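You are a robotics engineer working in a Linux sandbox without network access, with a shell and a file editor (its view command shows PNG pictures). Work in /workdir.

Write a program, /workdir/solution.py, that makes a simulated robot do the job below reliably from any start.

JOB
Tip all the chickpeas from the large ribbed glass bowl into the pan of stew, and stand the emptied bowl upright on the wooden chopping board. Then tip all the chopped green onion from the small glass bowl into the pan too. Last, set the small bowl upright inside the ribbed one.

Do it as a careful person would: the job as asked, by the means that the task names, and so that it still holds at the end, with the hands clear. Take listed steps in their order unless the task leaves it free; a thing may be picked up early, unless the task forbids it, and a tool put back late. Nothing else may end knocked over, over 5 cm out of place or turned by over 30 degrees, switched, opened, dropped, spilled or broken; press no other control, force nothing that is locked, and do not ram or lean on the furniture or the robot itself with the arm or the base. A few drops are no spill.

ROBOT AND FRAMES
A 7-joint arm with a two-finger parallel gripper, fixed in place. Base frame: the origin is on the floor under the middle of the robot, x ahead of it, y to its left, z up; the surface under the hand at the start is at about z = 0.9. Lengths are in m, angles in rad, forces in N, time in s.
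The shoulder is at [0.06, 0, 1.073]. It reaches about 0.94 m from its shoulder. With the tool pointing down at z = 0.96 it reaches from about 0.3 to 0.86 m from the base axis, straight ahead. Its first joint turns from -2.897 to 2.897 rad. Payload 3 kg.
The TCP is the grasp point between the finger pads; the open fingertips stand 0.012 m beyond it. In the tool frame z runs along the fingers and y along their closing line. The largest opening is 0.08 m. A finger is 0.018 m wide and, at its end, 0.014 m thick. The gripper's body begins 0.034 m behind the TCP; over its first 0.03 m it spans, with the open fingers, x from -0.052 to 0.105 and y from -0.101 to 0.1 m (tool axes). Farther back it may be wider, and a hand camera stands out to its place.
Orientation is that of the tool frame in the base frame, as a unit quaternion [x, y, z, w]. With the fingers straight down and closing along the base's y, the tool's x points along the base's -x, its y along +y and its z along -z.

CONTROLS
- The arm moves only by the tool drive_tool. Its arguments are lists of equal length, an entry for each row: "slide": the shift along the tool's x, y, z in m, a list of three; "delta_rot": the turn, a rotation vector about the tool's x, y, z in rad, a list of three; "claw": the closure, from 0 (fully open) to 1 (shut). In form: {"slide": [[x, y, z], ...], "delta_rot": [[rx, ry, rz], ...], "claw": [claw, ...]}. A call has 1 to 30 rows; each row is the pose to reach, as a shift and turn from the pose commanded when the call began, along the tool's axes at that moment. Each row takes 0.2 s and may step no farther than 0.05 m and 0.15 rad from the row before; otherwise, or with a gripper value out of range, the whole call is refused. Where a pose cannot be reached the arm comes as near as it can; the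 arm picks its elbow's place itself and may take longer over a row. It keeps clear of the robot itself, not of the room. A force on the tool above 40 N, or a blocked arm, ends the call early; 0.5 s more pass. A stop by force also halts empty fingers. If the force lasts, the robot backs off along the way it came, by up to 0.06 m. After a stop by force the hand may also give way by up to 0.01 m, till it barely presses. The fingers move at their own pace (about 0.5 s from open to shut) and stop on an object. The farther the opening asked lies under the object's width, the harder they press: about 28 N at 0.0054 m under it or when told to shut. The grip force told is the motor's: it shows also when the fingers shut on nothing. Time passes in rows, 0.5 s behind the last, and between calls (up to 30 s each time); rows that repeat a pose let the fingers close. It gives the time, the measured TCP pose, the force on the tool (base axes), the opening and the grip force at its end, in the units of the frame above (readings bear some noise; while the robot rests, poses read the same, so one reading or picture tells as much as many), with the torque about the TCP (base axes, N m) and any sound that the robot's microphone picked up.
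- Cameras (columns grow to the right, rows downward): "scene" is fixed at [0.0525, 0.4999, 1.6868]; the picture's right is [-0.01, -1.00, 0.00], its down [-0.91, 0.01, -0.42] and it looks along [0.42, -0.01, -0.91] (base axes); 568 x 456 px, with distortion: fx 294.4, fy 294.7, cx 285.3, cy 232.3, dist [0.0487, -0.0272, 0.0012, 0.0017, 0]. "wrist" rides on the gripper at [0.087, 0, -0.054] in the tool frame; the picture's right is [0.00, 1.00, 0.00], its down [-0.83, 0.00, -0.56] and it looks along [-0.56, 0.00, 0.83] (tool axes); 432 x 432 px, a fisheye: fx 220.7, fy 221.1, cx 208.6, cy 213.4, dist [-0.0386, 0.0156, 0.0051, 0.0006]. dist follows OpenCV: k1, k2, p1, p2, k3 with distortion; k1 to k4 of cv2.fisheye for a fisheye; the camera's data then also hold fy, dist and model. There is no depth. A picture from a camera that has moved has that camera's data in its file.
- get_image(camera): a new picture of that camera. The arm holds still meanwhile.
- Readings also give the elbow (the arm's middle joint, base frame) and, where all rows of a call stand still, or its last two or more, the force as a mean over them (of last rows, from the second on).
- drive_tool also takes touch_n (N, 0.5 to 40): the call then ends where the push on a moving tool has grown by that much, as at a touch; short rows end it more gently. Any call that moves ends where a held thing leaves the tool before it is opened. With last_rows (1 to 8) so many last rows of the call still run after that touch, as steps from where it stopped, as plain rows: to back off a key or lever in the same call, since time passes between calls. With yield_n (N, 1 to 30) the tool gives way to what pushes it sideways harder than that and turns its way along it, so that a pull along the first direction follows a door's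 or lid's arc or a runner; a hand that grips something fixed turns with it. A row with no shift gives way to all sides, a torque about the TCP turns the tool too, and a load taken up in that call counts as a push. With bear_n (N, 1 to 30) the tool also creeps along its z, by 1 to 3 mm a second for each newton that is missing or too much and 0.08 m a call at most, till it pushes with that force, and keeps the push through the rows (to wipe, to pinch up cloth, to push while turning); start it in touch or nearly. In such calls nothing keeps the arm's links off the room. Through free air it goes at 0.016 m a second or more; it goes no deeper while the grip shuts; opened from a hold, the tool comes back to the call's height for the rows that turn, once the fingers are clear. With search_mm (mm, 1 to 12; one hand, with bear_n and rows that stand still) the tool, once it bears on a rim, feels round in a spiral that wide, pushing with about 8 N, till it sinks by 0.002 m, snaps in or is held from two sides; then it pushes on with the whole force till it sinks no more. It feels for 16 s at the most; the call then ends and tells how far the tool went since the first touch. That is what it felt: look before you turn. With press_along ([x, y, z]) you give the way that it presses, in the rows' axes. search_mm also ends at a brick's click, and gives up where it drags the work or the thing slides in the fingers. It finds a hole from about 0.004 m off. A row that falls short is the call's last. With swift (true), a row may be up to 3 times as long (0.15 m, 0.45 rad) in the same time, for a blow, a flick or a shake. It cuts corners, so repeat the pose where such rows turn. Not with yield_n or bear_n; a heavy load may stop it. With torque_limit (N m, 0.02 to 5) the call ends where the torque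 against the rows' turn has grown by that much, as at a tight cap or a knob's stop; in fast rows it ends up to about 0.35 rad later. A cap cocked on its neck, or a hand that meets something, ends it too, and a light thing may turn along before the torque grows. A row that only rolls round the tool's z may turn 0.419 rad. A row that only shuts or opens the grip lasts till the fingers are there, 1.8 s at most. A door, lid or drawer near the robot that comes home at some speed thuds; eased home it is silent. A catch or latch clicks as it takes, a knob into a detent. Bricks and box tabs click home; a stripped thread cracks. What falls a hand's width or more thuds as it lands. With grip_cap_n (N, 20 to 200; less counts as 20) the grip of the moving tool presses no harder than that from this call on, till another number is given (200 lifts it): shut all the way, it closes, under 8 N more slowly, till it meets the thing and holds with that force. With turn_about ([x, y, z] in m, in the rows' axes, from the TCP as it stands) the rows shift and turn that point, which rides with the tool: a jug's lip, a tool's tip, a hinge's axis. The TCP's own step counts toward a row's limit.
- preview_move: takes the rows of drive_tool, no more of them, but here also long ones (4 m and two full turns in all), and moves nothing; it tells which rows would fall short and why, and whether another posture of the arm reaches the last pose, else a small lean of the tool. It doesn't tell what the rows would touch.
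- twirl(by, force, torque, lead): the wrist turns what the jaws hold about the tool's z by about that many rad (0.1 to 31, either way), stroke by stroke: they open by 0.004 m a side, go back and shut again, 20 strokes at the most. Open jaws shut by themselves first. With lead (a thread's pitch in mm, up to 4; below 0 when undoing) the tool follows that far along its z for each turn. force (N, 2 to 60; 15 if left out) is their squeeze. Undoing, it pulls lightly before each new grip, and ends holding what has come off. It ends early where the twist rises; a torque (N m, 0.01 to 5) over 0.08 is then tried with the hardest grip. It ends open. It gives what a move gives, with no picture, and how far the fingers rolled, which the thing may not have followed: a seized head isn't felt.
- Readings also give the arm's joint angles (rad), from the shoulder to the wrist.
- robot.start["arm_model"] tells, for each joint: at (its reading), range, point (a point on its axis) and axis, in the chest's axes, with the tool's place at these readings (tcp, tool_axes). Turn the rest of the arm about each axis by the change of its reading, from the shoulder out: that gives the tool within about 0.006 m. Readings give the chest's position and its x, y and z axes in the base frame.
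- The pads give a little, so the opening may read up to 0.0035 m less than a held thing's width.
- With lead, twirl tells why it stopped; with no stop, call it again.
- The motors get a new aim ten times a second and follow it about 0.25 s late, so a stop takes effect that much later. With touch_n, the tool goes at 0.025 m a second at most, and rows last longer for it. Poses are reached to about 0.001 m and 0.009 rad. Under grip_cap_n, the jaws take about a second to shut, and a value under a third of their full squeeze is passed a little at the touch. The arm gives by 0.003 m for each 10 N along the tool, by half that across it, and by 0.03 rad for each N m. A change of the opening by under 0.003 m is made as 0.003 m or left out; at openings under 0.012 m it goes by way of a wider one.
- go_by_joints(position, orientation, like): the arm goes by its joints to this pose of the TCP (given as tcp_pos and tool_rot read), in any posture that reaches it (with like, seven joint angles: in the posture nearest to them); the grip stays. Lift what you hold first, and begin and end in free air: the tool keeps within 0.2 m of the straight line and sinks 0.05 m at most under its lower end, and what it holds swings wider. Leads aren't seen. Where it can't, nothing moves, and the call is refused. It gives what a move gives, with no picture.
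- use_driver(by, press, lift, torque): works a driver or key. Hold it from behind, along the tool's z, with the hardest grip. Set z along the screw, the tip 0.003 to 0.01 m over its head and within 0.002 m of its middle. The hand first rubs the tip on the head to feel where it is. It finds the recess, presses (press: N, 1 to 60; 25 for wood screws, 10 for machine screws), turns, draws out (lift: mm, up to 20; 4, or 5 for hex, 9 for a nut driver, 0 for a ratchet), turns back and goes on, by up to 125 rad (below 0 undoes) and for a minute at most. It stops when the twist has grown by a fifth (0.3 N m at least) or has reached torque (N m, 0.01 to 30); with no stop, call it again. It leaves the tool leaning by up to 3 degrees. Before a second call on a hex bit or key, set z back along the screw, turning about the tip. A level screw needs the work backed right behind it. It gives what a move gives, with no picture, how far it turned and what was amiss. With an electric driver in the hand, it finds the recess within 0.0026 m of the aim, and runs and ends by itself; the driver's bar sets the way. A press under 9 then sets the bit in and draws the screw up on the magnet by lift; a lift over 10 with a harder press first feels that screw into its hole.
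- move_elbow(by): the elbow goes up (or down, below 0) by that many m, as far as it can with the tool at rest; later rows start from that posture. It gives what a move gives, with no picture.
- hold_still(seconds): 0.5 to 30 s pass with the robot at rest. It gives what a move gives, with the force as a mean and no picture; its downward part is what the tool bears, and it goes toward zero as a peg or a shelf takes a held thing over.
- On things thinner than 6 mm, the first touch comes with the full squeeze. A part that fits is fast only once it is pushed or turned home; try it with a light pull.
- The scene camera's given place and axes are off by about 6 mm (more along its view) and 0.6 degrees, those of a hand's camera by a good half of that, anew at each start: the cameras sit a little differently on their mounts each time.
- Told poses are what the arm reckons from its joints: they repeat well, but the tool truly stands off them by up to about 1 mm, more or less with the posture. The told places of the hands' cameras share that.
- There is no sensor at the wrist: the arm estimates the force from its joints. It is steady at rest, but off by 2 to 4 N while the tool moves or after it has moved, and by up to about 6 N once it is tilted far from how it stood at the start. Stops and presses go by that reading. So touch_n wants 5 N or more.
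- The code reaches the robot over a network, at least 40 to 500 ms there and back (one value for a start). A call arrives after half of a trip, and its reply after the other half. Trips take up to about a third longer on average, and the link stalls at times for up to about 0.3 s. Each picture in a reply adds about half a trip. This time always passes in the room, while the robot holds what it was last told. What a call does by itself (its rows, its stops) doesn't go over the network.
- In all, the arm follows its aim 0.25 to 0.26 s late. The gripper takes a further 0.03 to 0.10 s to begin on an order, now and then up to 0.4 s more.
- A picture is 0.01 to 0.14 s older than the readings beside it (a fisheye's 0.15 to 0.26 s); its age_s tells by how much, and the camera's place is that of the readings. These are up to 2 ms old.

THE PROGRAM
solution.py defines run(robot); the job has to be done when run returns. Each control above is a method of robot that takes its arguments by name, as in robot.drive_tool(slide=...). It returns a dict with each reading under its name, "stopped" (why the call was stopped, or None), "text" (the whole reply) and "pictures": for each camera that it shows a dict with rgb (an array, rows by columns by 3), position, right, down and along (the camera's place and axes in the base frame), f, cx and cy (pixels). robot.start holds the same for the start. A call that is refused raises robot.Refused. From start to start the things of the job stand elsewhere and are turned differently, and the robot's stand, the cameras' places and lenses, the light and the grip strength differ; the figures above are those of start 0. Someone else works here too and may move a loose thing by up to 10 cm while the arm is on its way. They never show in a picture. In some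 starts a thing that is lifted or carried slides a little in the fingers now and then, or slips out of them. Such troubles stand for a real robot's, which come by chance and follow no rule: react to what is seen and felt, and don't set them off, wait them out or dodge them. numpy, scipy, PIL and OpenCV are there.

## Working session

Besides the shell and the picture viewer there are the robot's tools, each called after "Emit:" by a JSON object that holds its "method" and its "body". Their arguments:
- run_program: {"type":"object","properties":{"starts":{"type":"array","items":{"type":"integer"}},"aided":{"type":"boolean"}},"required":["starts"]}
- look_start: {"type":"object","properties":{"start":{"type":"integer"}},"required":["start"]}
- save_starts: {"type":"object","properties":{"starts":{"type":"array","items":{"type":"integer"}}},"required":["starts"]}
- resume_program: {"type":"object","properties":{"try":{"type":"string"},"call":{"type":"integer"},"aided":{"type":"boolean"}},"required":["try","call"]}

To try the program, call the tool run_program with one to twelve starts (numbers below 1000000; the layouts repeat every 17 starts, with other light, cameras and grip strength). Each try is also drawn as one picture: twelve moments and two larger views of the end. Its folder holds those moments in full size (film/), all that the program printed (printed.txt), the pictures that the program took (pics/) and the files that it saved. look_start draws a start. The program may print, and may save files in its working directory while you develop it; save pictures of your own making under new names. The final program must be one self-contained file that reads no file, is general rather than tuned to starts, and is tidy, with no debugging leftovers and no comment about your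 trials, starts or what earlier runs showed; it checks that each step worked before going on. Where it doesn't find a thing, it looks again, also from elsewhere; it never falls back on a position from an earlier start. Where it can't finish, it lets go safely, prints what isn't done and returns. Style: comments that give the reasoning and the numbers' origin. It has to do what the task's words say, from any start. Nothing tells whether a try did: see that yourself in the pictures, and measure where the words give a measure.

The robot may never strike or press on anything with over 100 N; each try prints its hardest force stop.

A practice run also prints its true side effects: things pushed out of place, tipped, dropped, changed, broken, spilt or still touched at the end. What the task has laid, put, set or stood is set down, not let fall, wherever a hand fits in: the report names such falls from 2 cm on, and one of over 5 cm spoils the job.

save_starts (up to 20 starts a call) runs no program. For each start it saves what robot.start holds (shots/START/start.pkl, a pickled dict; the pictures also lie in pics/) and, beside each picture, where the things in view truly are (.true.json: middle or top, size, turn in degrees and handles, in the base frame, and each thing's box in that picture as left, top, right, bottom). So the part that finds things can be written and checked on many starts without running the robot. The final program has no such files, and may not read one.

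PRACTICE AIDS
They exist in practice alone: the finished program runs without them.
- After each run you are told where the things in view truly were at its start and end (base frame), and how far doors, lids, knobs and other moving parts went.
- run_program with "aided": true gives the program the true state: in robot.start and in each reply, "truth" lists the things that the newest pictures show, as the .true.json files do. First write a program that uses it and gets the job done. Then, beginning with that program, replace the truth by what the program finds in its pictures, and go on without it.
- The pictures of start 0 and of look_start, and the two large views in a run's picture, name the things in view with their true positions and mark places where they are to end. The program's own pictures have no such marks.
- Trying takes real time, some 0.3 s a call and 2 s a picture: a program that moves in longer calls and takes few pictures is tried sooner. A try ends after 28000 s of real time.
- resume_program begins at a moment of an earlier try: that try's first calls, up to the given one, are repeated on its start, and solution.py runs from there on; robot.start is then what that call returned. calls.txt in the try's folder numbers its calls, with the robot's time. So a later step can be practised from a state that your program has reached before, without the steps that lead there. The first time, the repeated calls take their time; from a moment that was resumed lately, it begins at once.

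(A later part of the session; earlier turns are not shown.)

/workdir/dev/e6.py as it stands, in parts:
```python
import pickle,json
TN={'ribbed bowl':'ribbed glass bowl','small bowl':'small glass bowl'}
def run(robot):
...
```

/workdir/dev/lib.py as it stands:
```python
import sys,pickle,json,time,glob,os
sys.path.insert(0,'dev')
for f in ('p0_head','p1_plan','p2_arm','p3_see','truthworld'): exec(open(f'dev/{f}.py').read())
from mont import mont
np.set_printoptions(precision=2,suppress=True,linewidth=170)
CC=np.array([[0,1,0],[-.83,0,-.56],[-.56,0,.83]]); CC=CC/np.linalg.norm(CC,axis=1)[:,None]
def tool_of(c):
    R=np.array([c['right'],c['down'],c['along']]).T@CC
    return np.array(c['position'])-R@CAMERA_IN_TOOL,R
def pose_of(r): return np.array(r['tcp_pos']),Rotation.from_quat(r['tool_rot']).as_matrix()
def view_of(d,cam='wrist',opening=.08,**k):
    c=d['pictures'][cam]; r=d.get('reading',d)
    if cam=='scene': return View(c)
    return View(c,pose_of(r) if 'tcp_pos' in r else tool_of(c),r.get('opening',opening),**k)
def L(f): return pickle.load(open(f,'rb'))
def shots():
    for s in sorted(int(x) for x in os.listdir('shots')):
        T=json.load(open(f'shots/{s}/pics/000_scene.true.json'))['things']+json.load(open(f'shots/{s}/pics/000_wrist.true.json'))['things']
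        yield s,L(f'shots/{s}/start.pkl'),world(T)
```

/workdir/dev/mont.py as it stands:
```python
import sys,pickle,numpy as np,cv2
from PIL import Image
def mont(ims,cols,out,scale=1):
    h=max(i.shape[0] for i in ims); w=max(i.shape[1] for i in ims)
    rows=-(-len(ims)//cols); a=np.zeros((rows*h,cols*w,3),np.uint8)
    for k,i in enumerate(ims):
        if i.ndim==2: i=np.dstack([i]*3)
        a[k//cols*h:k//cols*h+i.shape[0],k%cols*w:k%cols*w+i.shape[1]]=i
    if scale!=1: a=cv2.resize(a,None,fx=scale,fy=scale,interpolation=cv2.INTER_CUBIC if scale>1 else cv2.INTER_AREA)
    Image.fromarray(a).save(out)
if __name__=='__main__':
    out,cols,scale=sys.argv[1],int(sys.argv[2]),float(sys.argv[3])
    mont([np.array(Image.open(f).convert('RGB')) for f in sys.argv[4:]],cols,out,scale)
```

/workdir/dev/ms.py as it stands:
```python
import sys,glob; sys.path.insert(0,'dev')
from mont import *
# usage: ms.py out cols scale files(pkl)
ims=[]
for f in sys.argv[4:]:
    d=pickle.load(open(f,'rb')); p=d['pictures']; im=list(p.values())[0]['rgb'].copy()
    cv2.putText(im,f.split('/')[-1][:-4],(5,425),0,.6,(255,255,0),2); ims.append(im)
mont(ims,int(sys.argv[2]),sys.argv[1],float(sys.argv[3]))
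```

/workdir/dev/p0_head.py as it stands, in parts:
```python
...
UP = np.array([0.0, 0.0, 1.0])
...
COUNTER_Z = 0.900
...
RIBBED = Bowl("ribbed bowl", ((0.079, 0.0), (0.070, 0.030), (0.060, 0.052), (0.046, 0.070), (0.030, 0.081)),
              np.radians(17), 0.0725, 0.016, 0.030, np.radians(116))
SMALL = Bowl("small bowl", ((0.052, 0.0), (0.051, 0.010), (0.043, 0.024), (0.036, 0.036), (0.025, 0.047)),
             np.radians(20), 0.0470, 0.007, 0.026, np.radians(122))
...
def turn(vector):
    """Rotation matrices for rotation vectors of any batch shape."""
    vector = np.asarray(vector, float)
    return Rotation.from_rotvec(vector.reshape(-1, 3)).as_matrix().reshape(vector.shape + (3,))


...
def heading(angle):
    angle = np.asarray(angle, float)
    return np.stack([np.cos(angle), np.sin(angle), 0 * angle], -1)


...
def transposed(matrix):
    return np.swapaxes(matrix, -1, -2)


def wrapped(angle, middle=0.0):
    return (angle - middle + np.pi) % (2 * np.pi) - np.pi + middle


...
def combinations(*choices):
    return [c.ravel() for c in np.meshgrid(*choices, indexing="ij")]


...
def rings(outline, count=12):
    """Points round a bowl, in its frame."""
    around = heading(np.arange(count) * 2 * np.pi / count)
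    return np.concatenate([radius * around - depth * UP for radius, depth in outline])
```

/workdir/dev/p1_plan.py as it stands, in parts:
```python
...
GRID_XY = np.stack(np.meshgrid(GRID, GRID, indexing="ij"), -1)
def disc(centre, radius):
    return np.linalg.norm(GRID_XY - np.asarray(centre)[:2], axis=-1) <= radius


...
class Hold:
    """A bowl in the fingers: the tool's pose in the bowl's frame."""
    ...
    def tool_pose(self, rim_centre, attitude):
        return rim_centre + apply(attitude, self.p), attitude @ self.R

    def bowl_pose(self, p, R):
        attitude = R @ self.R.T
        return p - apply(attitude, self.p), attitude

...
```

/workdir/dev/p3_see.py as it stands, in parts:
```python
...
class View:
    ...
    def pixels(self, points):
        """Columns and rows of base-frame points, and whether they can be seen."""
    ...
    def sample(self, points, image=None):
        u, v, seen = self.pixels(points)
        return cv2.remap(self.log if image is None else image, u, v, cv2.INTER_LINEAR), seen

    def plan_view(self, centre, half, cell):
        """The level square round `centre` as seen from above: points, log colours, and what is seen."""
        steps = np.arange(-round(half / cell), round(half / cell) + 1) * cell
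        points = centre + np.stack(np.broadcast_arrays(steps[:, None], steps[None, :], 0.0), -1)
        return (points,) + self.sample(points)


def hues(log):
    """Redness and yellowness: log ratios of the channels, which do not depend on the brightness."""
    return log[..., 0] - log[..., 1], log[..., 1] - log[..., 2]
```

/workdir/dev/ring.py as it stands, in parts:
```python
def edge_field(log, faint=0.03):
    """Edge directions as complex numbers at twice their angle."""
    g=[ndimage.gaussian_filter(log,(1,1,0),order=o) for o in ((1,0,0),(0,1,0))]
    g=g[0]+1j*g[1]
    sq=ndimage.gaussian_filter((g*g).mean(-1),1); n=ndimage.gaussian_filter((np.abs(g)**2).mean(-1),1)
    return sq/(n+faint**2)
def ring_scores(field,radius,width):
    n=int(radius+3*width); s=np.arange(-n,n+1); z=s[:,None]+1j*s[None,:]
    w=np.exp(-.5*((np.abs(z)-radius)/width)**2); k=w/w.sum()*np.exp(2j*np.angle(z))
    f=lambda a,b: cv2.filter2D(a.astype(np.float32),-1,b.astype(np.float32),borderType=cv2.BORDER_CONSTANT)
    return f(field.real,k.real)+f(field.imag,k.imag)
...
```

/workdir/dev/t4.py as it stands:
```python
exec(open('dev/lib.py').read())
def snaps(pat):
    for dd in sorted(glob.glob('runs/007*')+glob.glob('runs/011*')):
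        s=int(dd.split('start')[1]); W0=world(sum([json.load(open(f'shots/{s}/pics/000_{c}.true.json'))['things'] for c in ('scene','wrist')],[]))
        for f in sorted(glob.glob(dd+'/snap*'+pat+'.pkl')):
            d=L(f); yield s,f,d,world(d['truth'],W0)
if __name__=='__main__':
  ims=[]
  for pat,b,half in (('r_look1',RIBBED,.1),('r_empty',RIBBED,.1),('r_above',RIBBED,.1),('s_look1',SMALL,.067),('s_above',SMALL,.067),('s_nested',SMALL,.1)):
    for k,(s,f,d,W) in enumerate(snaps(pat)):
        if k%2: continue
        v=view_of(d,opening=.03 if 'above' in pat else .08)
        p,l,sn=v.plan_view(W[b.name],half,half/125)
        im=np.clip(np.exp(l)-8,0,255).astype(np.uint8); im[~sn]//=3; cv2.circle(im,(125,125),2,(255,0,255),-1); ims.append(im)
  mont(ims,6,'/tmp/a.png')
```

```bash
cd /workdir && cat >> dev/ring.py <<'E'
def find_ring(v,guess,radius,width,reach,cell=.001,faint=.03,scales=np.linspace(.92,1.08,11)):
    p,log,seen=v.plan_view(guess,reach+1.15*radius,cell)
    field=edge_field(log,faint)*ndimage.binary_erosion(seen,iterations=3)
    S=np.stack([ring_scores(field,k*radius/cell,width/cell) for k in scales])
    S=S*(np.linalg.norm(p-guess,axis=-1)<=reach)
    w=np.maximum(S-.9*S.max(),0); w/=w.sum()
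    c=np.tensordot(w.sum(0),p,2)
    second=S.max(0)[np.linalg.norm(p-c,axis=-1)>.02].max(initial=0)
    return c,w.sum((1,2))@scales,S.max(),second
def calibrate(obs):
    A=[];b=[]
    for v,c,k in obs:
        A.append(np.hstack([-v.tool_pose[1],np.eye(3)[:,:2]])); b.append(v.position+(c-v.position)/k-c[2]*UP)
    A.append(np.eye(5)[:3]*.1); b.append(np.zeros(3))
    x=np.linalg.lstsq(np.vstack(A),np.concatenate(b),rcond=None)[0]
    return x[:3],x[3:],np.vstack(A)@x-np.concatenate(b)
E
cat > dev/t6.py <<'E'
__name__='x'; exec(open('dev/t4.py').read()); exec(open('dev/ring.py').read())
RR={RIBBED.name:(.0783,.0015),SMALL.name:(.0468,.002)}
SH={}
for (s,f,d,W),(_,_,d2,_) in zip(snaps('r_look1'),snaps('r_look2')):
    obs=[]
    for x in (d,d2):
        v=view_of(x); c,k,*_=find_ring(v,W[RIBBED.name],*RR[RIBBED.name],.03); obs.append((v,c,k))
    sh,c,res=calibrate(obs); SH[s]=sh; print(s,sh*1e3,(c-W[RIBBED.name][:2])*1e3,np.abs(res).max()*1e3)
pickle.dump(SH,open('/tmp/SH.pkl','wb'))
for pat,b in (('r_empty',RIBBED),('r_above',RIBBED),('r_off',RIBBED),('s_look1',SMALL),('s_look2',SMALL),('s_above',SMALL),('s_overnest',RIBBED),('r_surveyp',None),('r_surveyb',None),('r_over',None),('s_over',None),('r_back',None)):
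    o=[]; t=time.time()
    for s,f,d,W in snaps(pat):
        v=view_of(d,opening=.03 if 'above' in pat or 'off' in pat else .004 if 'over' in pat or 'back' in pat else .08,shift=SH[s]); 
        if b: c=W[b.name].copy(); p,k,sc,s2=find_ring(v,c,*RR[b.name],.13)
        else: c=W['pan']; p,k,sc,s2=find_ring(v,c,.146,.002,.13,.002)
        o.append([*(p-c)[:2]*1e3,(k-1)*100,sc*100,s2*100])
    print(pat,b and b.name,'%.2f'%((time.time()-t)/12)); print(np.round(o).astype(int).T)
E
python dev/t6.py
```

```text
0 [ 0.65 -1.44 -2.22] [1.71 0.35] 0.2632409750188587
3 [ 1.81  0.78 -4.78] [-0.62  1.34] 0.4784239576413901
5 [  2.78  -2.18 -10.42] [-2.17  1.55] 1.0423009257010056
8 [ 6.5   7.7  -4.76] [0.67 1.01] 0.7697482275710349
1 [  2.14   1.5  -12.68] [-0.52  0.33] 1.2675369147164415
10 [ 0.17  2.29 -3.11] [-1.76 -0.4 ] 0.31145669342223603
11 [-1.23 -0.83  5.76] [ 0.75 -1.26] 0.5760125592291829
13 [ 2.59  2.63 -4.78] [ 1.41 -0.22] 0.4785346709746223
2 [-3.84  1.71  0.15] [1.01 0.62] 0.38385281339914434
6 [ 0.64 -1.06  0.45] [-1.4 -0.9] 0.13027694139294815
7 [-4.51 -1.87 -0.03] [-1.23 -0.8 ] 0.45068705714143037
9 [-2.37  0.71 -2.81] [-0.19 -1.3 ] 0.28145666641529427
r_empty ribbed bowl 0.20
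[[ 2 -1 -2  1 -1 -1  1  2  1 -1 -1 -1]
 [ 0  1  2  2  0 -1 -1  0  1 -1 -1 -1]
 [ 0  0  0  0  0  0  0  0  0  0  0  0]
 [80 79 80 78 80 78 79 80 79 79 78 80]
 [27 29 30 28 32 30 30 30 28 29 28 26]]
r_above ribbed bowl 0.20
[[ 1 -1 -1  2  0 -1  1  1  1 -1  0  1]
 [ 1  0  1  1 -1 -2 -4 -2 -1  0  0 -4]
 [-1 -1 -1  0 -1 -2 -2 -1 -2 -2 -2 -2]
 [60 61 67 77 66 62 65 62 66 75 71 54]
 [31 27 27 32 29 26 33 27 27 36 33 31]]
r_off ribbed bowl 0.20
[[ 2 -1 -1  1  0 -1  1  1  1 -1 -1  0]
 [ 1  1  3  2  0 -1  0  0  1 -2  0 -2]
 [-1  0 -1 -1 -1 -1 -1 -1 -2 -1 -1 -1]
 [69 69 73 80 76 70 67 69 73 83 80 62]
 [37 25 30 40 33 27 32 27 37 38 34 32]]
s_look1 small bowl 0.12
[[ 2  0  1  2  1  0  1  3  2  0 -2  0]
 [ 1  2  3  2  1  1 -1  1  3 -1 -1 -1]
 [ 0  1  1  1  0 -1  0  0  0  2  1  0]
 [79 77 84 77 81 83 78 80 83 71 78 80]
 [27 24 25 33 31 26 24 26 25 26 26 32]]
s_look2 small bowl 0.12
[[ 1  0 -1  2  1 -1  0  3  3 -1 -1 -1]
 [ 0  0  0  0  0 -1 -1 -1  1 -2 -1 -2]
 [ 0  1  1  0  0 -1  0  1  1  1  0  1]
 [81 77 83 80 82 86 83 82 83 74 80 85]
 [25 25 26 26 25 29 28 26 26 24 26 26]]
s_above small bowl 0.12
[[  9  -5   0  -8  -1  -5   6  -6   4 -10   3  -8]
 [ -5  -9   2  -9   5 -10  -7  -8   8  -6  -8  -8]
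 [  1  -3   6  -3   2  -4  -1  -5   1  -2   2  -5]
 [ 53  53  58  49  57  55  47  52  56  49  43  51]
 [ 23  27  24  25  21  28  21  29  24  27  23  24]]
s_overnest ribbed bowl 0.21
[[ 5 -1  3  0  2 -1  5  1  2 -3  0 -2]
 [ 0  2  2  1 -1  1  7  1  0 -1  0  1]
 [ 0  1  3  1  2  2  1  0  0  0  0  2]
 [51 52 61 57 57 57 53 57 58 55 50 54]
 [47 37 40 40 47 38 49 38 47 40 36 36]]
r_surveyp None 0.11
[[ 2 -7  1  3  2  2 -1 -3  1 -8 -5 -1]
 [ 1 -3 -2  1 -2 -2 -3 -2 -1 -7  3 -5]
 [-1  0  0  2  1  2  1  0  0 -1  0  0]
 [93 95 92 93 92 95 94 95 93 94 95 95]
 [67 53 67 55 71 51 57 51 69 55 60 54]]
r_surveyb None 0.11
[[  3  -5 -11   9   1   7  -1  -3  -6  -7  -4  -4]
 [ -5  -2 -23   4   0   0  -3   0 -11  -5   5  -6]
 [ -1   0  -3   2   1   3   0   0  -2  -1  -1  -1]
 [ 74  94  47  75  83  80  73  92  54  74  62  85]
 [ 69  61  47  62  76  59  62  60  53  63  50  62]]
r_over None 0.11
[[-37   4   2   1   1 -25 -31   4   3  -9 -11   1]
 [-23   1   5   1  -1  -1  24   0   6  -1  14  -7]
 [ -5   2   2   0   1   2  -6   2   2  -1  -3  -2]
 [ 27  27  24  30  23  22  26  24  33  37  23  37]
 [ 27  23  20  23  17  22  25  22  24  29  23  31]]
s_over None 0.11
[[ 2 -2  7 -5  4 -1 -2  1  5 -4  2  0]
 [ 9  2  8  7  6  2 -1  2  3  0 -2  2]
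 [ 2  1  3  5  2  4  1  3  2  3  1  3]
 [47 40 56 69 52 63 48 65 45 70 64 64]
 [29 34 32 38 31 43 37 42 27 41 40 42]]
r_back None 0.11
[[ 17 -21 -23   0 -57 -20  -7  -8   2 -10 -12  -3]
 [-18   9  12   2  21   3   0   3  -5   0  17   5]
 [ -1  -1   0   1  -2  -3  -2  -1   0  -2  -4   4]
 [ 29  22  24  27  21  25  26  26  30  33  26  40]
 [ 26  22  24  23  19  21  23  24  22  29  22  28]]
```

```bash
cd /workdir && python dev/ms.py /tmp/a.png 6 0.6 runs/011_start{1,2,6,7,9}/snap06* runs/007_start0/*r_over* runs/011_start{1,2,6,7,9}/snap16* runs/007_start0/*s_over.*  runs/011_start{1,2,6,7,9}/snap18* runs/007_start0/*s_back.* runs/011_start{1,2,6,7,9}/snap19* runs/007_start0/*s_overn* runs/011_start{1,2,6,7,9}/snap15* runs/007_start0/*s_lift* runs/011_start{1,2,6,7,9}/snap09* runs/007_start0/*r_near*
```

```text
(no output)
```

View /tmp/a.png

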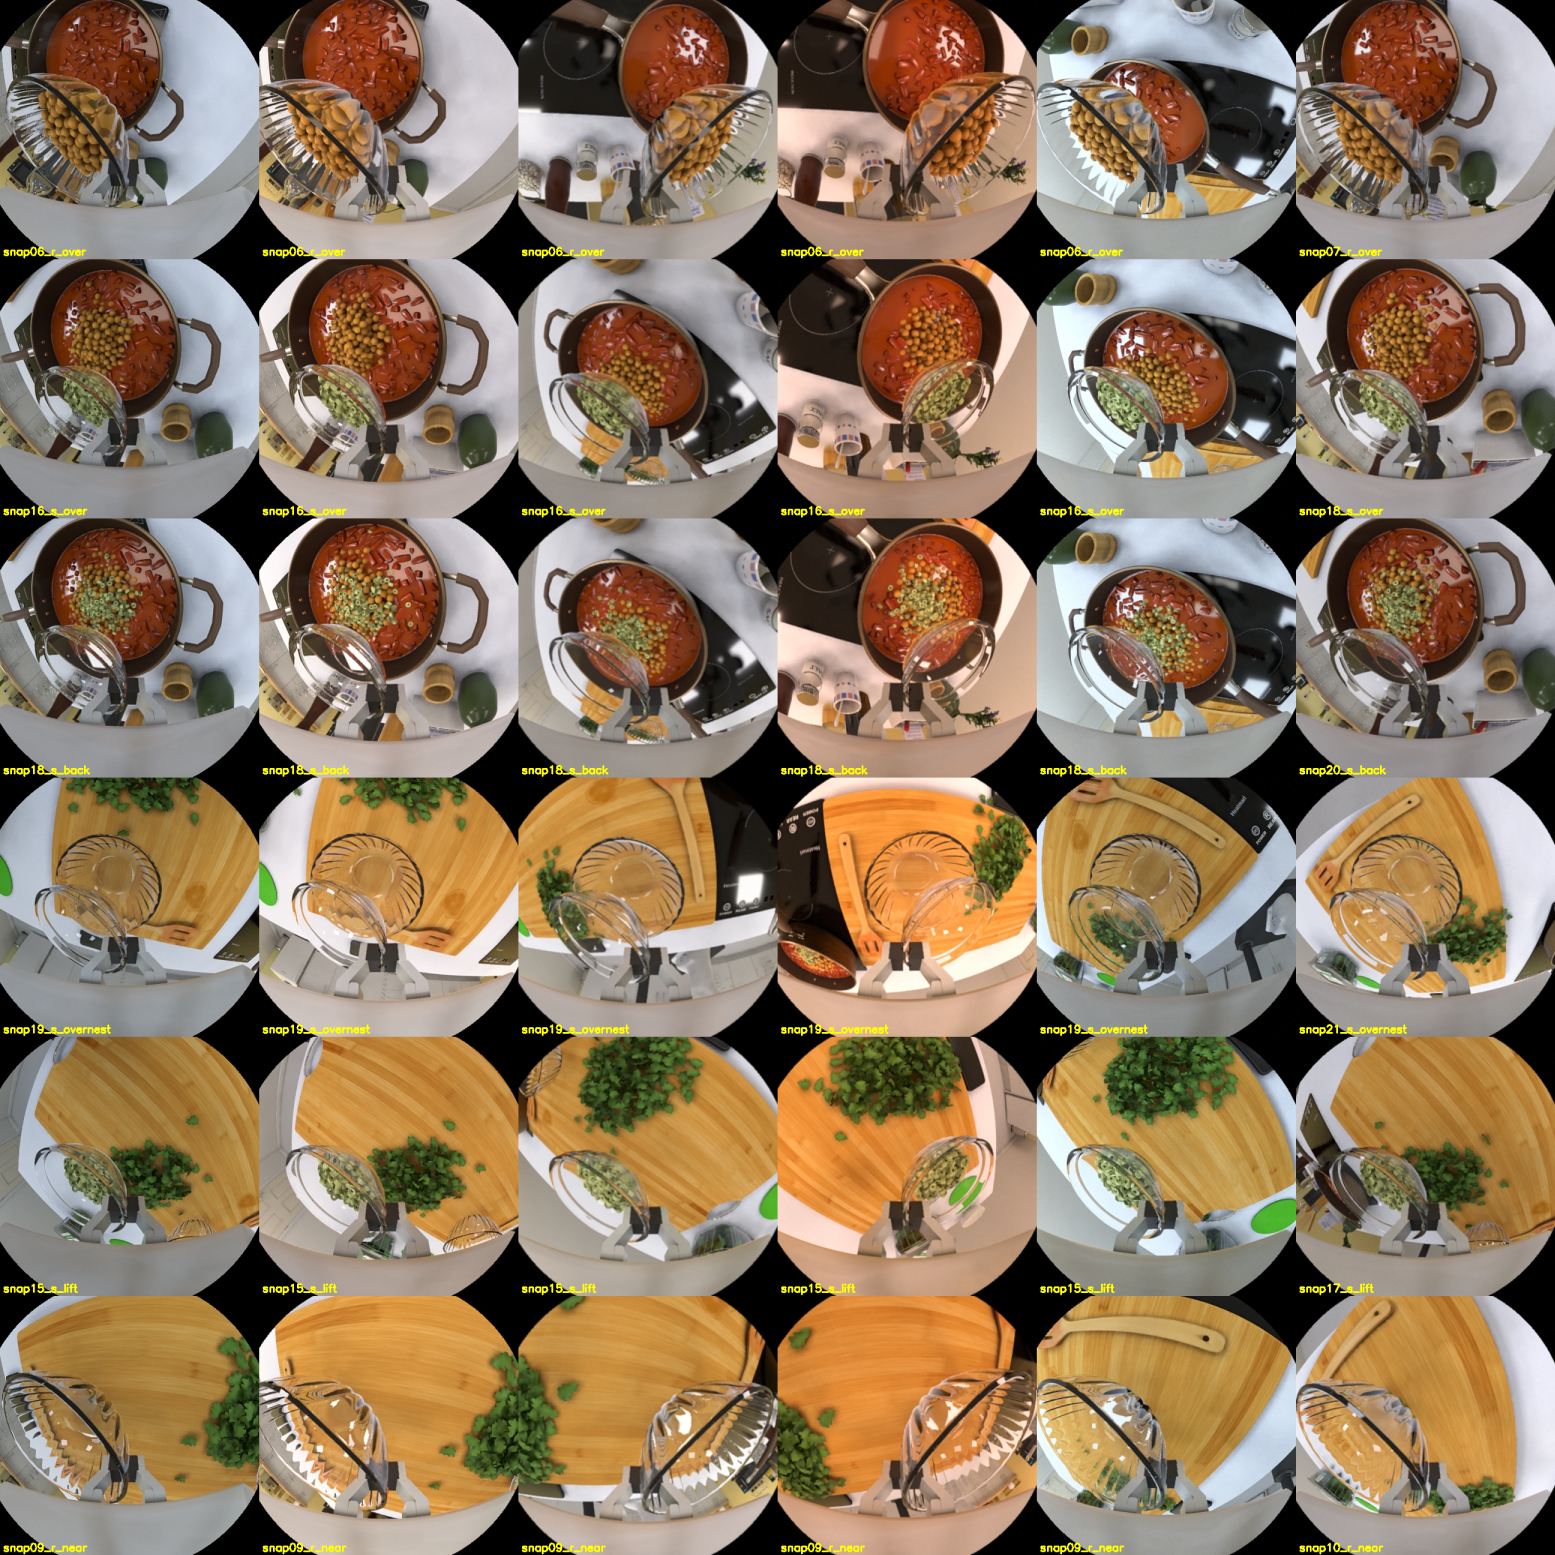

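```bash
cd /workdir && cat > dev/t7.py <<'E'
__name__='x'; exec(open('dev/t4.py').read()); exec(open('dev/ring.py').read())
SH=L('/tmp/SH.pkl'); TN={'ribbed bowl':'ribbed glass bowl','small bowl':'small glass bowl'}
def inhand(b,pats=('lift','over','back','near','overnest')):
    for pat in pats:
        for s,f,d,W in snaps(b.name[0]+'_'+pat):
            v=view_of(d,opening=.004,shift=SH[s]); hold=Hold(b,d['hand'])
            t=[x for x in d['truth'] if x['name']==TN[b.name]][0]
            pc,att=hold.bowl_pose(*v.tool_pose); off=(np.array(t['centre'])-(pc-att[:,2]*b.height/2))
            yield s,pat,v,hold,off,t['tilt'],W
if __name__=='x' and len(sys.argv)>1:
  ims=[]
  for s,pat,v,hold,off,tilt,W in inhand(SMALL):
    if s not in (1,2,7,9,8): continue
    pc,att=hold.bowl_pose(*v.tool_pose)
    im=cv2.resize(v.lens['rgb'],None,fx=2,fy=2,interpolation=cv2.INTER_CUBIC)
    for (r,dd),col in (((.052,0),(255,0,255)),((.052,.010),(0,255,255))):
        P=pc+off+rings([(r,dd)],48)@att.T; u,w,sn=v.pixels(P)
        for a,b_,c in zip(u,w,sn): cv2.circle(im,(int(a*2+.5),int(b_*2+.5)),1,col,-1)
    im=im[320:680,60:440] if hold.hand==1 and 0 else im[320:680,(60 if v.pixels(pc[None])[0][0]<208 else 400):][:,:380]
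    im=im.copy(); cv2.putText(im,f'{s} {pat} {np.round(off@v.tool_pose[1]*1e3)}',(3,20),0,.6,(255,255,0),2); ims.append(im)
  mont(ims,5,'/tmp/a.png',.82)
E
python dev/t7.py 1
```

```text
(no output)
```

View /tmp/a.png

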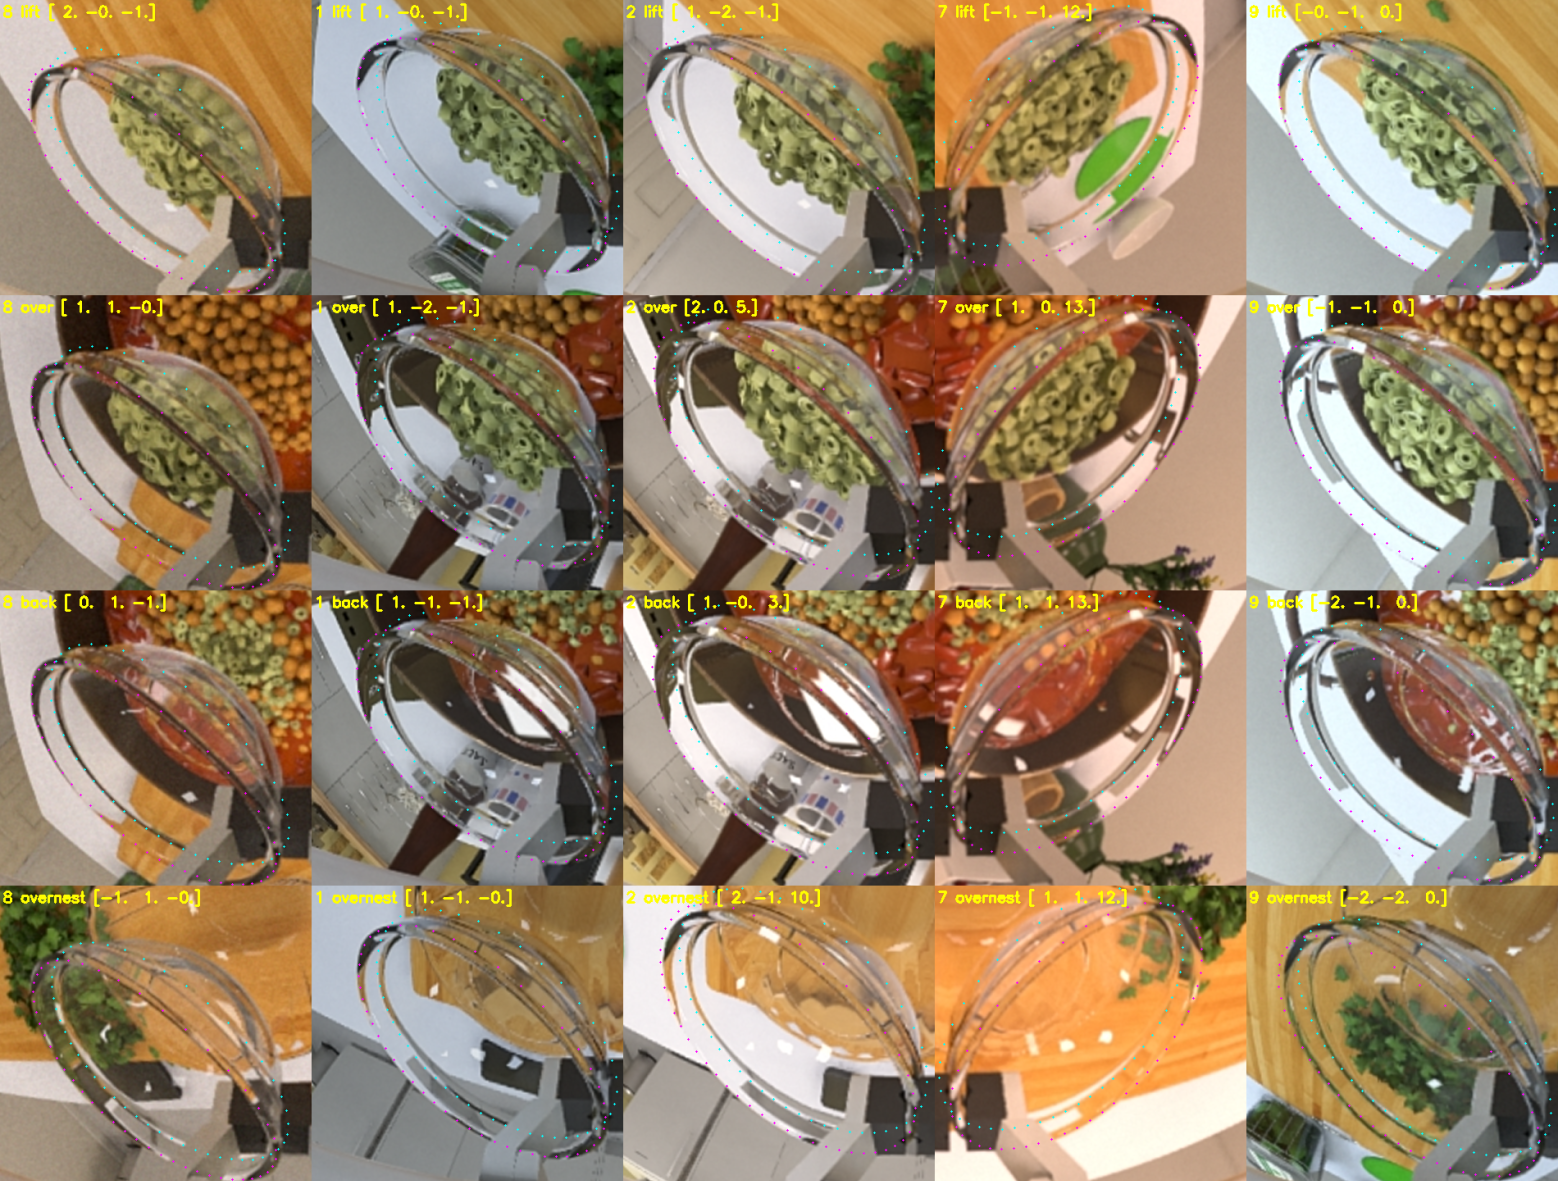

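```bash
cd /workdir && cat > dev/t8.py <<'E'
sys_argv=None
import sys; sys.argv=sys.argv[:1]
exec(open('dev/t7.py').read())
def align(v,field,P):
    # P (...,n,3) closed circles
    u,w,seen=v.pixels(P); z=w+1j*u
    t=np.roll(z,-1,-1)-np.roll(z,1,-1); t=t/np.abs(t)
    f=field[np.clip(np.rint(w).astype(int),0,431),np.clip(np.rint(u).astype(int),0,431)]
    return (-(f*np.conj(t*t)).real*seen).sum(-1)/np.maximum(seen.sum(-1),1)
if __name__=='x' and not os.environ.get('NO'):
  ims=[]
  for b in (RIBBED,SMALL):
    rs=np.arange(b.radius-.012,b.radius+.005,.001); ds=np.arange(-.006,.02,.001); acc=0;n=0
    for s,pat,v,hold,off,tilt,W in inhand(b):
        pc,att=hold.bowl_pose(*v.tool_pose); field=edge_field(v.log)
        P=np.array([[pc+off+rings([(r,d)],64)@att.T for r in rs] for d in ds])
        acc=acc+align(v,field,P); n+=1
    print(b.name,np.round(rs*1e3).astype(int)); 
    for d,row in zip(ds,acc/n): print('%3d'%round(d*1e3),np.round(row*100).astype(int))
E
python dev/t8.py
```

```text
ribbed bowl [67 68 69 70 71 72 73 74 75 76 77 78 79 80 81 82 83]
 -6 [16 15 14 15 16 16 16 17 17 18 21 25 28 30 28 24 20]
 -5 [23 22 22 21 20 20 21 22 23 26 29 31 33 30 26 21 16]
 -4 [32 31 30 29 28 28 28 29 33 36 37 37 33 28 24 17 10]
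 -3 [40 40 39 38 38 37 39 42 45 47 46 42 37 30 23 15  7]
 -2 [45 46 46 46 47 49 53 57 57 58 54 50 42 33 25 16 10]
 -1 [46 48 49 51 55 59 62 65 65 64 61 56 48 38 31 24 18]
  0 [43 46 50 54 60 65 68 68 68 66 64 58 51 44 39 33 27]
  1 [38 43 48 54 62 65 67 68 68 66 62 57 52 47 44 39 35]
  2 [34 39 45 51 56 58 61 63 63 60 58 55 52 49 46 43 41]
  3 [29 35 40 45 47 49 50 52 53 52 51 50 49 47 46 44 42]
  4 [25 29 33 35 37 38 38 39 40 41 43 44 44 44 43 41 40]
  5 [21 23 25 27 26 25 24 24 27 31 33 34 36 37 36 35 35]
  6 [17 18 19 18 15 12 11 13 16 19 22 23 25 26 27 26 28]
  7 [15 15 14 11  7  4  5  6  8  9 12 13 14 16 16 17 19]
  8 [13 11  8  5  2  0  1  2  2  3  4  5  5  6  6  6  9]
  9 [10  7  3  0 -2 -3 -2 -1 -1 -1  1  1 -1 -1 -2 -1  1]
 10 [ 6  2  0 -2 -3 -4 -4 -3 -3 -2 -2 -3 -5 -6 -8 -7 -4]
 11 [  2  -1  -2  -3  -4  -5  -5  -4  -4  -4  -4  -6  -9 -10 -11 -10  -7]
 12 [ -1  -3  -4  -4  -5  -5  -4  -4  -4  -5  -6  -8 -11 -13 -13 -12 -10]
 13 [ -4  -4  -4  -6  -6  -5  -5  -4  -4  -5  -7  -9 -12 -15 -15 -14 -12]
 14 [ -5  -5  -6  -7  -6  -6  -6  -5  -4  -6  -7 -10 -13 -15 -14 -14 -13]
 15 [ -7  -7  -7  -7  -7  -7  -6  -5  -5  -6  -8 -11 -13 -15 -14 -14 -14]
 16 [ -9  -8  -7  -8  -8  -7  -7  -6  -6  -7 -10 -11 -14 -15 -15 -15 -13]
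 17 [ -9  -9  -9  -9  -8  -7  -8  -7  -7  -9 -11 -13 -16 -16 -16 -15 -14]
 18 [ -9 -10 -10 -10  -9  -9  -8  -8  -9 -10 -13 -16 -17 -17 -17 -15 -17]
 19 [-10 -11 -11 -10 -10  -9  -8  -9 -10 -11 -14 -17 -18 -18 -18 -18 -19]
small bowl [40 41 42 43 44 45 46 47 48 49 50 51 52 53 54 55 56]
 -6 [28 25 23 21 21 19 16 12 10  8  6  7  9 12 15 17 17]
 -5 [34 34 33 32 30 27 23 20 16 14 12 13 15 18 19 19 18]
 -4 [36 38 40 39 38 36 34 30 27 25 23 24 25 24 24 23 20]
 -3 [35 37 38 40 41 41 40 39 39 39 40 40 37 33 29 25 20]
 -2 [30 32 35 37 38 40 42 44 47 52 56 57 51 44 37 29 22]
 -1 [25 28 30 31 34 38 41 46 53 59 63 64 61 55 45 36 29]
  0 [19 21 22 25 29 33 40 49 56 61 64 65 63 57 49 41 36]
  1 [15 16 18 21 24 30 40 49 55 58 61 61 59 54 49 44 42]
  2 [14 15 16 18 22 29 38 46 51 53 54 53 51 49 47 46 44]
  3 [23 21 19 21 24 29 36 40 43 44 44 44 44 45 45 45 42]
  4 [35 34 33 32 33 33 34 34 34 33 34 36 38 41 42 40 37]
  5 [44 46 48 49 49 45 39 32 28 26 27 30 34 36 36 34 32]
  6 [50 55 58 60 60 56 47 39 30 27 28 30 30 30 29 28 25]
  7 [54 59 64 66 64 59 52 45 41 39 37 34 31 27 23 21 19]
  8 [55 61 65 65 63 58 53 51 51 51 48 44 37 29 23 19 16]
  9 [53 58 61 62 58 55 54 56 57 57 55 51 43 35 28 23 19]
 10 [47 50 53 55 54 55 57 60 60 60 58 53 46 39 33 29 25]
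 11 [38 40 42 46 49 55 60 62 62 60 57 52 46 40 36 33 30]
 12 [27 29 32 37 45 52 58 61 62 60 56 51 44 40 37 35 32]
 13 [17 19 24 31 39 47 53 57 58 56 54 48 43 40 38 35 32]
 14 [12 14 19 26 33 40 46 50 51 51 49 46 42 39 36 33 30]
 15 [11 14 17 21 27 33 38 42 43 45 44 42 39 36 32 30 28]
 16 [13 15 17 20 23 27 30 33 36 37 37 35 33 31 28 26 25]
 17 [14 16 18 20 22 24 25 27 29 30 29 27 26 24 22 21 21]
 18 [16 18 20 20 21 22 23 24 25 24 22 19 18 17 16 16 17]
 19 [18 19 20 21 21 21 22 22 21 19 16 13 11 10 10 11 12]
```

```bash
cd /workdir && cat > dev/t9.py <<'E'
import os; os.environ['NO']='1'
exec(open('dev/t8.py').read())
LINES={SMALL.name:((.0505,0),(.043,.007),(.0475,.011)),RIBBED.name:((.0745,.0005),(.078,0.))}
def est(v,hold,sags,pivs,ys):
    field=edge_field(v.log); b=hold.bowl
    s,sag,piv,y=combinations(np.arange(-.006,.026,.001),np.radians(sags),np.radians(pivs),ys)
    local=((rings(LINES[b.name],48)-hold.p)@hold.R)
    Q=turn(np.stack([sag*hold.hand,piv,0*s],-1))
    P=(local+np.stack([0*s,y,s],-1)[:,None])@transposed(Q)
    p,R=v.tool_pose; P=(p+P@R.T).reshape(len(s),-1,48,3)
    sc=align(v,field,P).mean(1); k=sc.argmax()
    mid=(np.array([0,0,-b.height/2])-hold.p)@hold.R
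    d=Q[k]@(mid+[0,y[k],s[k]])-mid
    return s[k],np.degrees(sag[k]),np.degrees(piv[k]),y[k],sc[k],sc[np.abs(s-s[k])>.005].max(),d[2]
for b in (RIBBED,SMALL):
  D=list(inhand(b))
  for cfg in (([0],[0],[0]),([-4,-2,0,2,4],[0],[0]),([-4,-2,0,2,4],[-6,-3,0,3,6],[0])):
    t=time.time()
    o=np.array([[s,(off@v.tool_pose[1])[2]*1e3,*np.array(est(v,hold,*cfg))*[1e3,1,1,1e3,100,100,1e3]] for s,pat,v,hold,off,tilt,W in D])
    e=o[:,8]-o[:,1]
    print(b.name,cfg,'t %.2f'%((time.time()-t)/len(o)),'err',np.percentile(e,[0,10,50,90,100]),'score',np.percentile(o[:,6],[0,50]),'margin',np.percentile(o[:,6]-o[:,7],[0,50]),'slide of unslid',np.percentile(o[o[:,1]<4.4,2],[0,50,100]),'sag',np.percentile(o[:,3],[0,10,50,90,100]),'piv',np.percentile(o[:,4],[0,10,50,90,100]))
    print(o[o[:,1]>4.4].round().astype(int).tolist())
E
python dev/t9.py
```

```text
ribbed bowl ([0], [0], [0]) t 0.02 err [-2.42 -0.36  1.72  2.85  4.44] score [34.76 68.14] margin [ 5.6  31.21] slide of unslid [-2.  2.  6.] sag [0. 0. 0. 0. 0.] piv [0. 0. 0. 0. 0.]
[]
ribbed bowl ([-4, -2, 0, 2, 4], [0], [0]) t 0.02 err [-6.87 -1.44  0.36  2.59  3.56] score [46.64 71.83] margin [0.92 9.75] slide of unslid [-3.  2.  6.] sag [-2. -2.  0.  0.  4.] piv [0. 0. 0. 0. 0.]
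[]
ribbed bowl ([-4, -2, 0, 2, 4], [-6, -3, 0, 3, 6], [0]) t 0.03 err [-10.91  -1.16   0.98   2.59   3.56] score [59.85 73.49] margin [0.92 8.52] slide of unslid [-6.  2.  6.] sag [-2.  -2.   0.   0.6  4. ] piv [-6.  0.  0.  3.  3.]
[]
small bowl ([0], [0], [0]) t 0.02 err [-3.91 -1.74 -0.09  1.68  3.02] score [52.52 66.79] margin [10.31 28.73] slide of unslid [-5.  0.  4.] sag [0. 0. 0. 0. 0.] piv [0. 0. 0. 0. 0.]
[[7, 12, 15, 0, 0, 0, 69, 49, 15], [2, 5, 4, 0, 0, 0, 64, 32, 4], [7, 13, 14, 0, 0, 0, 71, 43, 14], [7, 13, 12, 0, 0, 0, 67, 38, 12], [2, 10, 10, 0, 0, 0, 65, 46, 10], [7, 12, 14, 0, 0, 0, 53, 41, 14]]
small bowl ([-4, -2, 0, 2, 4], [0], [0]) t 0.02 err [-3.64 -1.57  0.32  1.81  3.53] score [52.52 68.58] margin [0.75 6.09] slide of unslid [-5.  0.  5.] sag [-2. -2.  0.  2.  4.] piv [0. 0. 0. 0. 0.]
[[7, 12, 17, 2, 0, 0, 70, 67, 16], [2, 5, 4, 0, 0, 0, 64, 55, 4], [7, 13, 14, 0, 0, 0, 71, 63, 14], [7, 13, 16, 2, 0, 0, 69, 63, 15], [2, 10, 13, 2, 0, 0, 68, 67, 12], [7, 12, 15, 2, 0, 0, 56, 50, 14]]
small bowl ([-4, -2, 0, 2, 4], [-6, -3, 0, 3, 6], [0]) t 0.03 err [-3.64 -1.3   0.32  1.92  2.65] score [52.52 68.98] margin [0.18 6.08] slide of unslid [-5.  1.  5.] sag [-2. -2.  1.  2.  4.] piv [-3. -3.  0.  3.  3.]
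[[7, 12, 13, -2, -3, 0, 71, 69, 14], [2, 5, 4, 0, 0, 0, 64, 60, 4], [7, 13, 14, 0, 0, 0, 71, 63, 14], [7, 13, 16, 2, 0, 0, 69, 63, 15], [2, 10, 14, 2, 3, 0, 70, 69, 13], [7, 12, 15, 2, 0, 0, 56, 51, 14]]
```

```bash
cd /workdir && cat > dev/t10.py <<'E'
__name__='x'; exec(open('dev/t4.py').read()); exec(open('dev/ring.py').read())
def grid_points(z): return np.dstack([GRID_XY,np.full(GRID_XY.shape[:2],z)])
def white_of(v):
    log,seen=v.sample(grid_points(COUNTER_Z)); log=log[seen&disc((0,0),1.1)]
    log=log[log.max(-1)<np.log(258)]
    return np.median(log[log.min(-1)>=np.percentile(log.min(-1),70)],0)
WH={s:white_of(view_of(d)) for s,f,d,W in snaps('surveyp')}
WH2={s:white_of(view_of(d)) for s,f,d,W in snaps('surveyb')}
pickle.dump(WH2,open('/tmp/WH.pkl','wb'))
ims=[]
for pat,b,half in (('surveyb',RIBBED,.1),('r_look1',RIBBED,.1),('r_empty',RIBBED,.1),('surveyb',SMALL,.1),('s_look1',SMALL,.1),('s_nested',SMALL,.1)):
    o=[]
    for s,f,d,W in snaps(pat):
        v=view_of(d); c=W[b.name]*[1,1,0]+(.96 if b is RIBBED else .945)*UP
        p,l,sn=v.plan_view(c,half,.001); l=l-WH2[s]; rr=np.linalg.norm(p-c,axis=-1)
        r,y=hues(l); inn=rr<(.035 if b is RIBBED else .022)
        dog=ndimage.gaussian_filter(l[...,0],1.5)-ndimage.gaussian_filter(l[...,0],5)
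        wood=(rr>.09)&(y>.5)&(r>.1)
        o.append([*np.percentile(r[inn],[10,50,90]),*np.percentile(y[inn],[10,50,90]),*np.percentile(l[inn][:,1],[10,50,90]),dog[inn].std(),np.median(r[wood]),np.median(y[wood]),np.median(l[wood][:,1])])
    print(pat,b.name); print(np.percentile(o,[0,50,100],axis=0))
print(np.array([WH[s]-WH2[s] for s in WH]).T); print(np.exp(np.array(list(WH.values()))).T)
# handle
for s,f,d,W in snaps('surveyp'):
    v=view_of(d); c,k,sc,_=find_ring(v,W['pan'],.146,.002,.06,.002)
    A=np.radians(np.arange(0,360,2.)); t=np.arange(.19,.30,.005)
    def strip(o): 
        P=c+t[None,:,None]*heading(A)[:,None]+o*heading(A+np.pi/2)[:,None]+(.015+.1*(t-.19))[None,:,None]*UP
        return v.sample(P)
    mid,sn=strip(0); (a,s1),(b_,s2)=strip(.024),strip(-.024)
    r,y=hues(mid-WH[s]); brown=(r>.1)&(r<.4)&(y>.0)&(y<.4)&(mid[...,1]-WH[s][1]<-.35)&sn
    con=np.minimum(np.abs(mid-a).mean(-1),np.abs(mid-b_).mean(-1))>.2
    sc=ndimage.uniform_filter1d((brown&con).mean(1),3,mode='wrap'); k=sc.argmax()
    print(s,'%.0f'%np.degrees(wrapped(A[k]-W['handle'])),'%.2f %.2f'%(sc[k],sc[np.abs(wrapped(A-A[k]))>.25].max()),'seen %.2f'%sn[k].mean(),end=' | ')
E
python dev/t10.py
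```

```text
surveyb ribbed bowl
[[ 0.3   0.37  0.42  0.63  0.82  0.96 -0.98 -0.76 -0.57  0.06  0.3   0.7  -0.52]
 [ 0.33  0.39  0.44  0.69  0.84  1.04 -0.92 -0.7  -0.44  0.08  0.31  0.73 -0.39]
 [ 0.35  0.39  0.46  0.73  0.92  1.22 -0.7  -0.43 -0.2   0.11  0.34  0.76 -0.15]]
r_look1 ribbed bowl
[[ 0.31  0.36  0.45  0.72  0.84  1.15 -1.41 -0.84 -0.48  0.17  0.29  0.69 -0.5 ]
 [ 0.33  0.38  0.47  0.75  0.86  1.25 -1.24 -0.63 -0.29  0.2   0.31  0.72 -0.34]
 [ 0.34  0.39  0.5   0.78  0.91  1.39 -1.09 -0.55 -0.21  0.21  0.32  0.77 -0.23]]
r_empty ribbed bowl
[[ 0.18  0.21  0.28  0.26  0.3   0.57 -0.6  -0.52 -0.4   0.02  0.29  0.7  -0.46]
 [ 0.2   0.25  0.31  0.32  0.45  0.64 -0.51 -0.36 -0.26  0.02  0.31  0.73 -0.36]
 [ 0.26  0.3   0.34  0.5   0.63  0.69 -0.28 -0.1  -0.04  0.03  0.32  0.78 -0.16]]
surveyb small bowl
[[-0.05 -0.04 -0.03  0.39  0.43  0.46 -0.52 -0.37 -0.27  0.03  0.27  0.68 -0.44]
 [-0.04 -0.03  0.01  0.43  0.47  0.51 -0.34 -0.27 -0.14  0.04  0.3   0.73 -0.33]
 [-0.02 -0.01  0.04  0.46  0.5   0.55 -0.03  0.04  0.12  0.06  0.32  0.79 -0.04]]
s_look1 small bowl
[[-0.06 -0.05 -0.04  0.36  0.43  0.52 -0.67 -0.38 -0.18  0.07  0.29  0.72 -0.46]
 [-0.05 -0.03 -0.02  0.4   0.46  0.55 -0.48 -0.26 -0.06  0.09  0.31  0.76 -0.35]
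 [-0.03 -0.02 -0.01  0.43  0.49  0.62 -0.32 -0.08  0.12  0.1   0.33  0.79 -0.16]]
s_nested small bowl
[[ 0.12  0.13  0.24  0.15  0.18  0.4  -0.71 -0.63 -0.58  0.01  0.29  0.65 -0.58]
 [ 0.14  0.16  0.27  0.18  0.2   0.47 -0.54 -0.28 -0.17  0.06  0.3   0.69 -0.39]
 [ 0.26  0.29  0.31  0.48  0.52  0.54 -0.41 -0.07 -0.03  0.07  0.31  0.72 -0.23]]
[[ 0.01  0.01 -0.03  0.04 -0.01  0.05  0.16  0.08 -0.05  0.01  0.02  0.02]
 [ 0.    0.01 -0.04  0.03 -0.02  0.05  0.18  0.1  -0.06  0.01  0.01  0.  ]
 [ 0.    0.01 -0.04  0.04 -0.02  0.05  0.22  0.13 -0.05 -0.    0.   -0.03]]
[[204.31 209.85 200.44 214.36 195.38 212.97 228.57 220.39 231.68 233.51 219.56 174.97]
 [204.63 212.56 201.31 200.65 204.2  224.17 232.61 217.64 226.03 231.14 181.09 181.9 ]
 [213.74 219.93 209.2  195.17 217.7  223.66 243.17 218.73 230.83 234.45 160.93 184.18]]
0 0 0.82 0.26 seen 1.00 | 3 0 0.89 0.15 seen 1.00 | 5 -1 0.53 0.27 seen 0.77 | 8 0 0.97 0.18 seen 1.00 | 1 -1 0.67 0.18 seen 0.77 | 10 0 0.89 0.14 seen 1.00 | 11 0 0.88 0.17 seen 1.00 | 13 0 0.91 0.18 seen 1.00 | 2 1 0.83 0.11 seen 1.00 | 6 0 0.88 0.14 seen 1.00 | 7 2 0.91 0.18 seen 1.00 | 9 0 0.89 0.12 seen 1.00 | 
```

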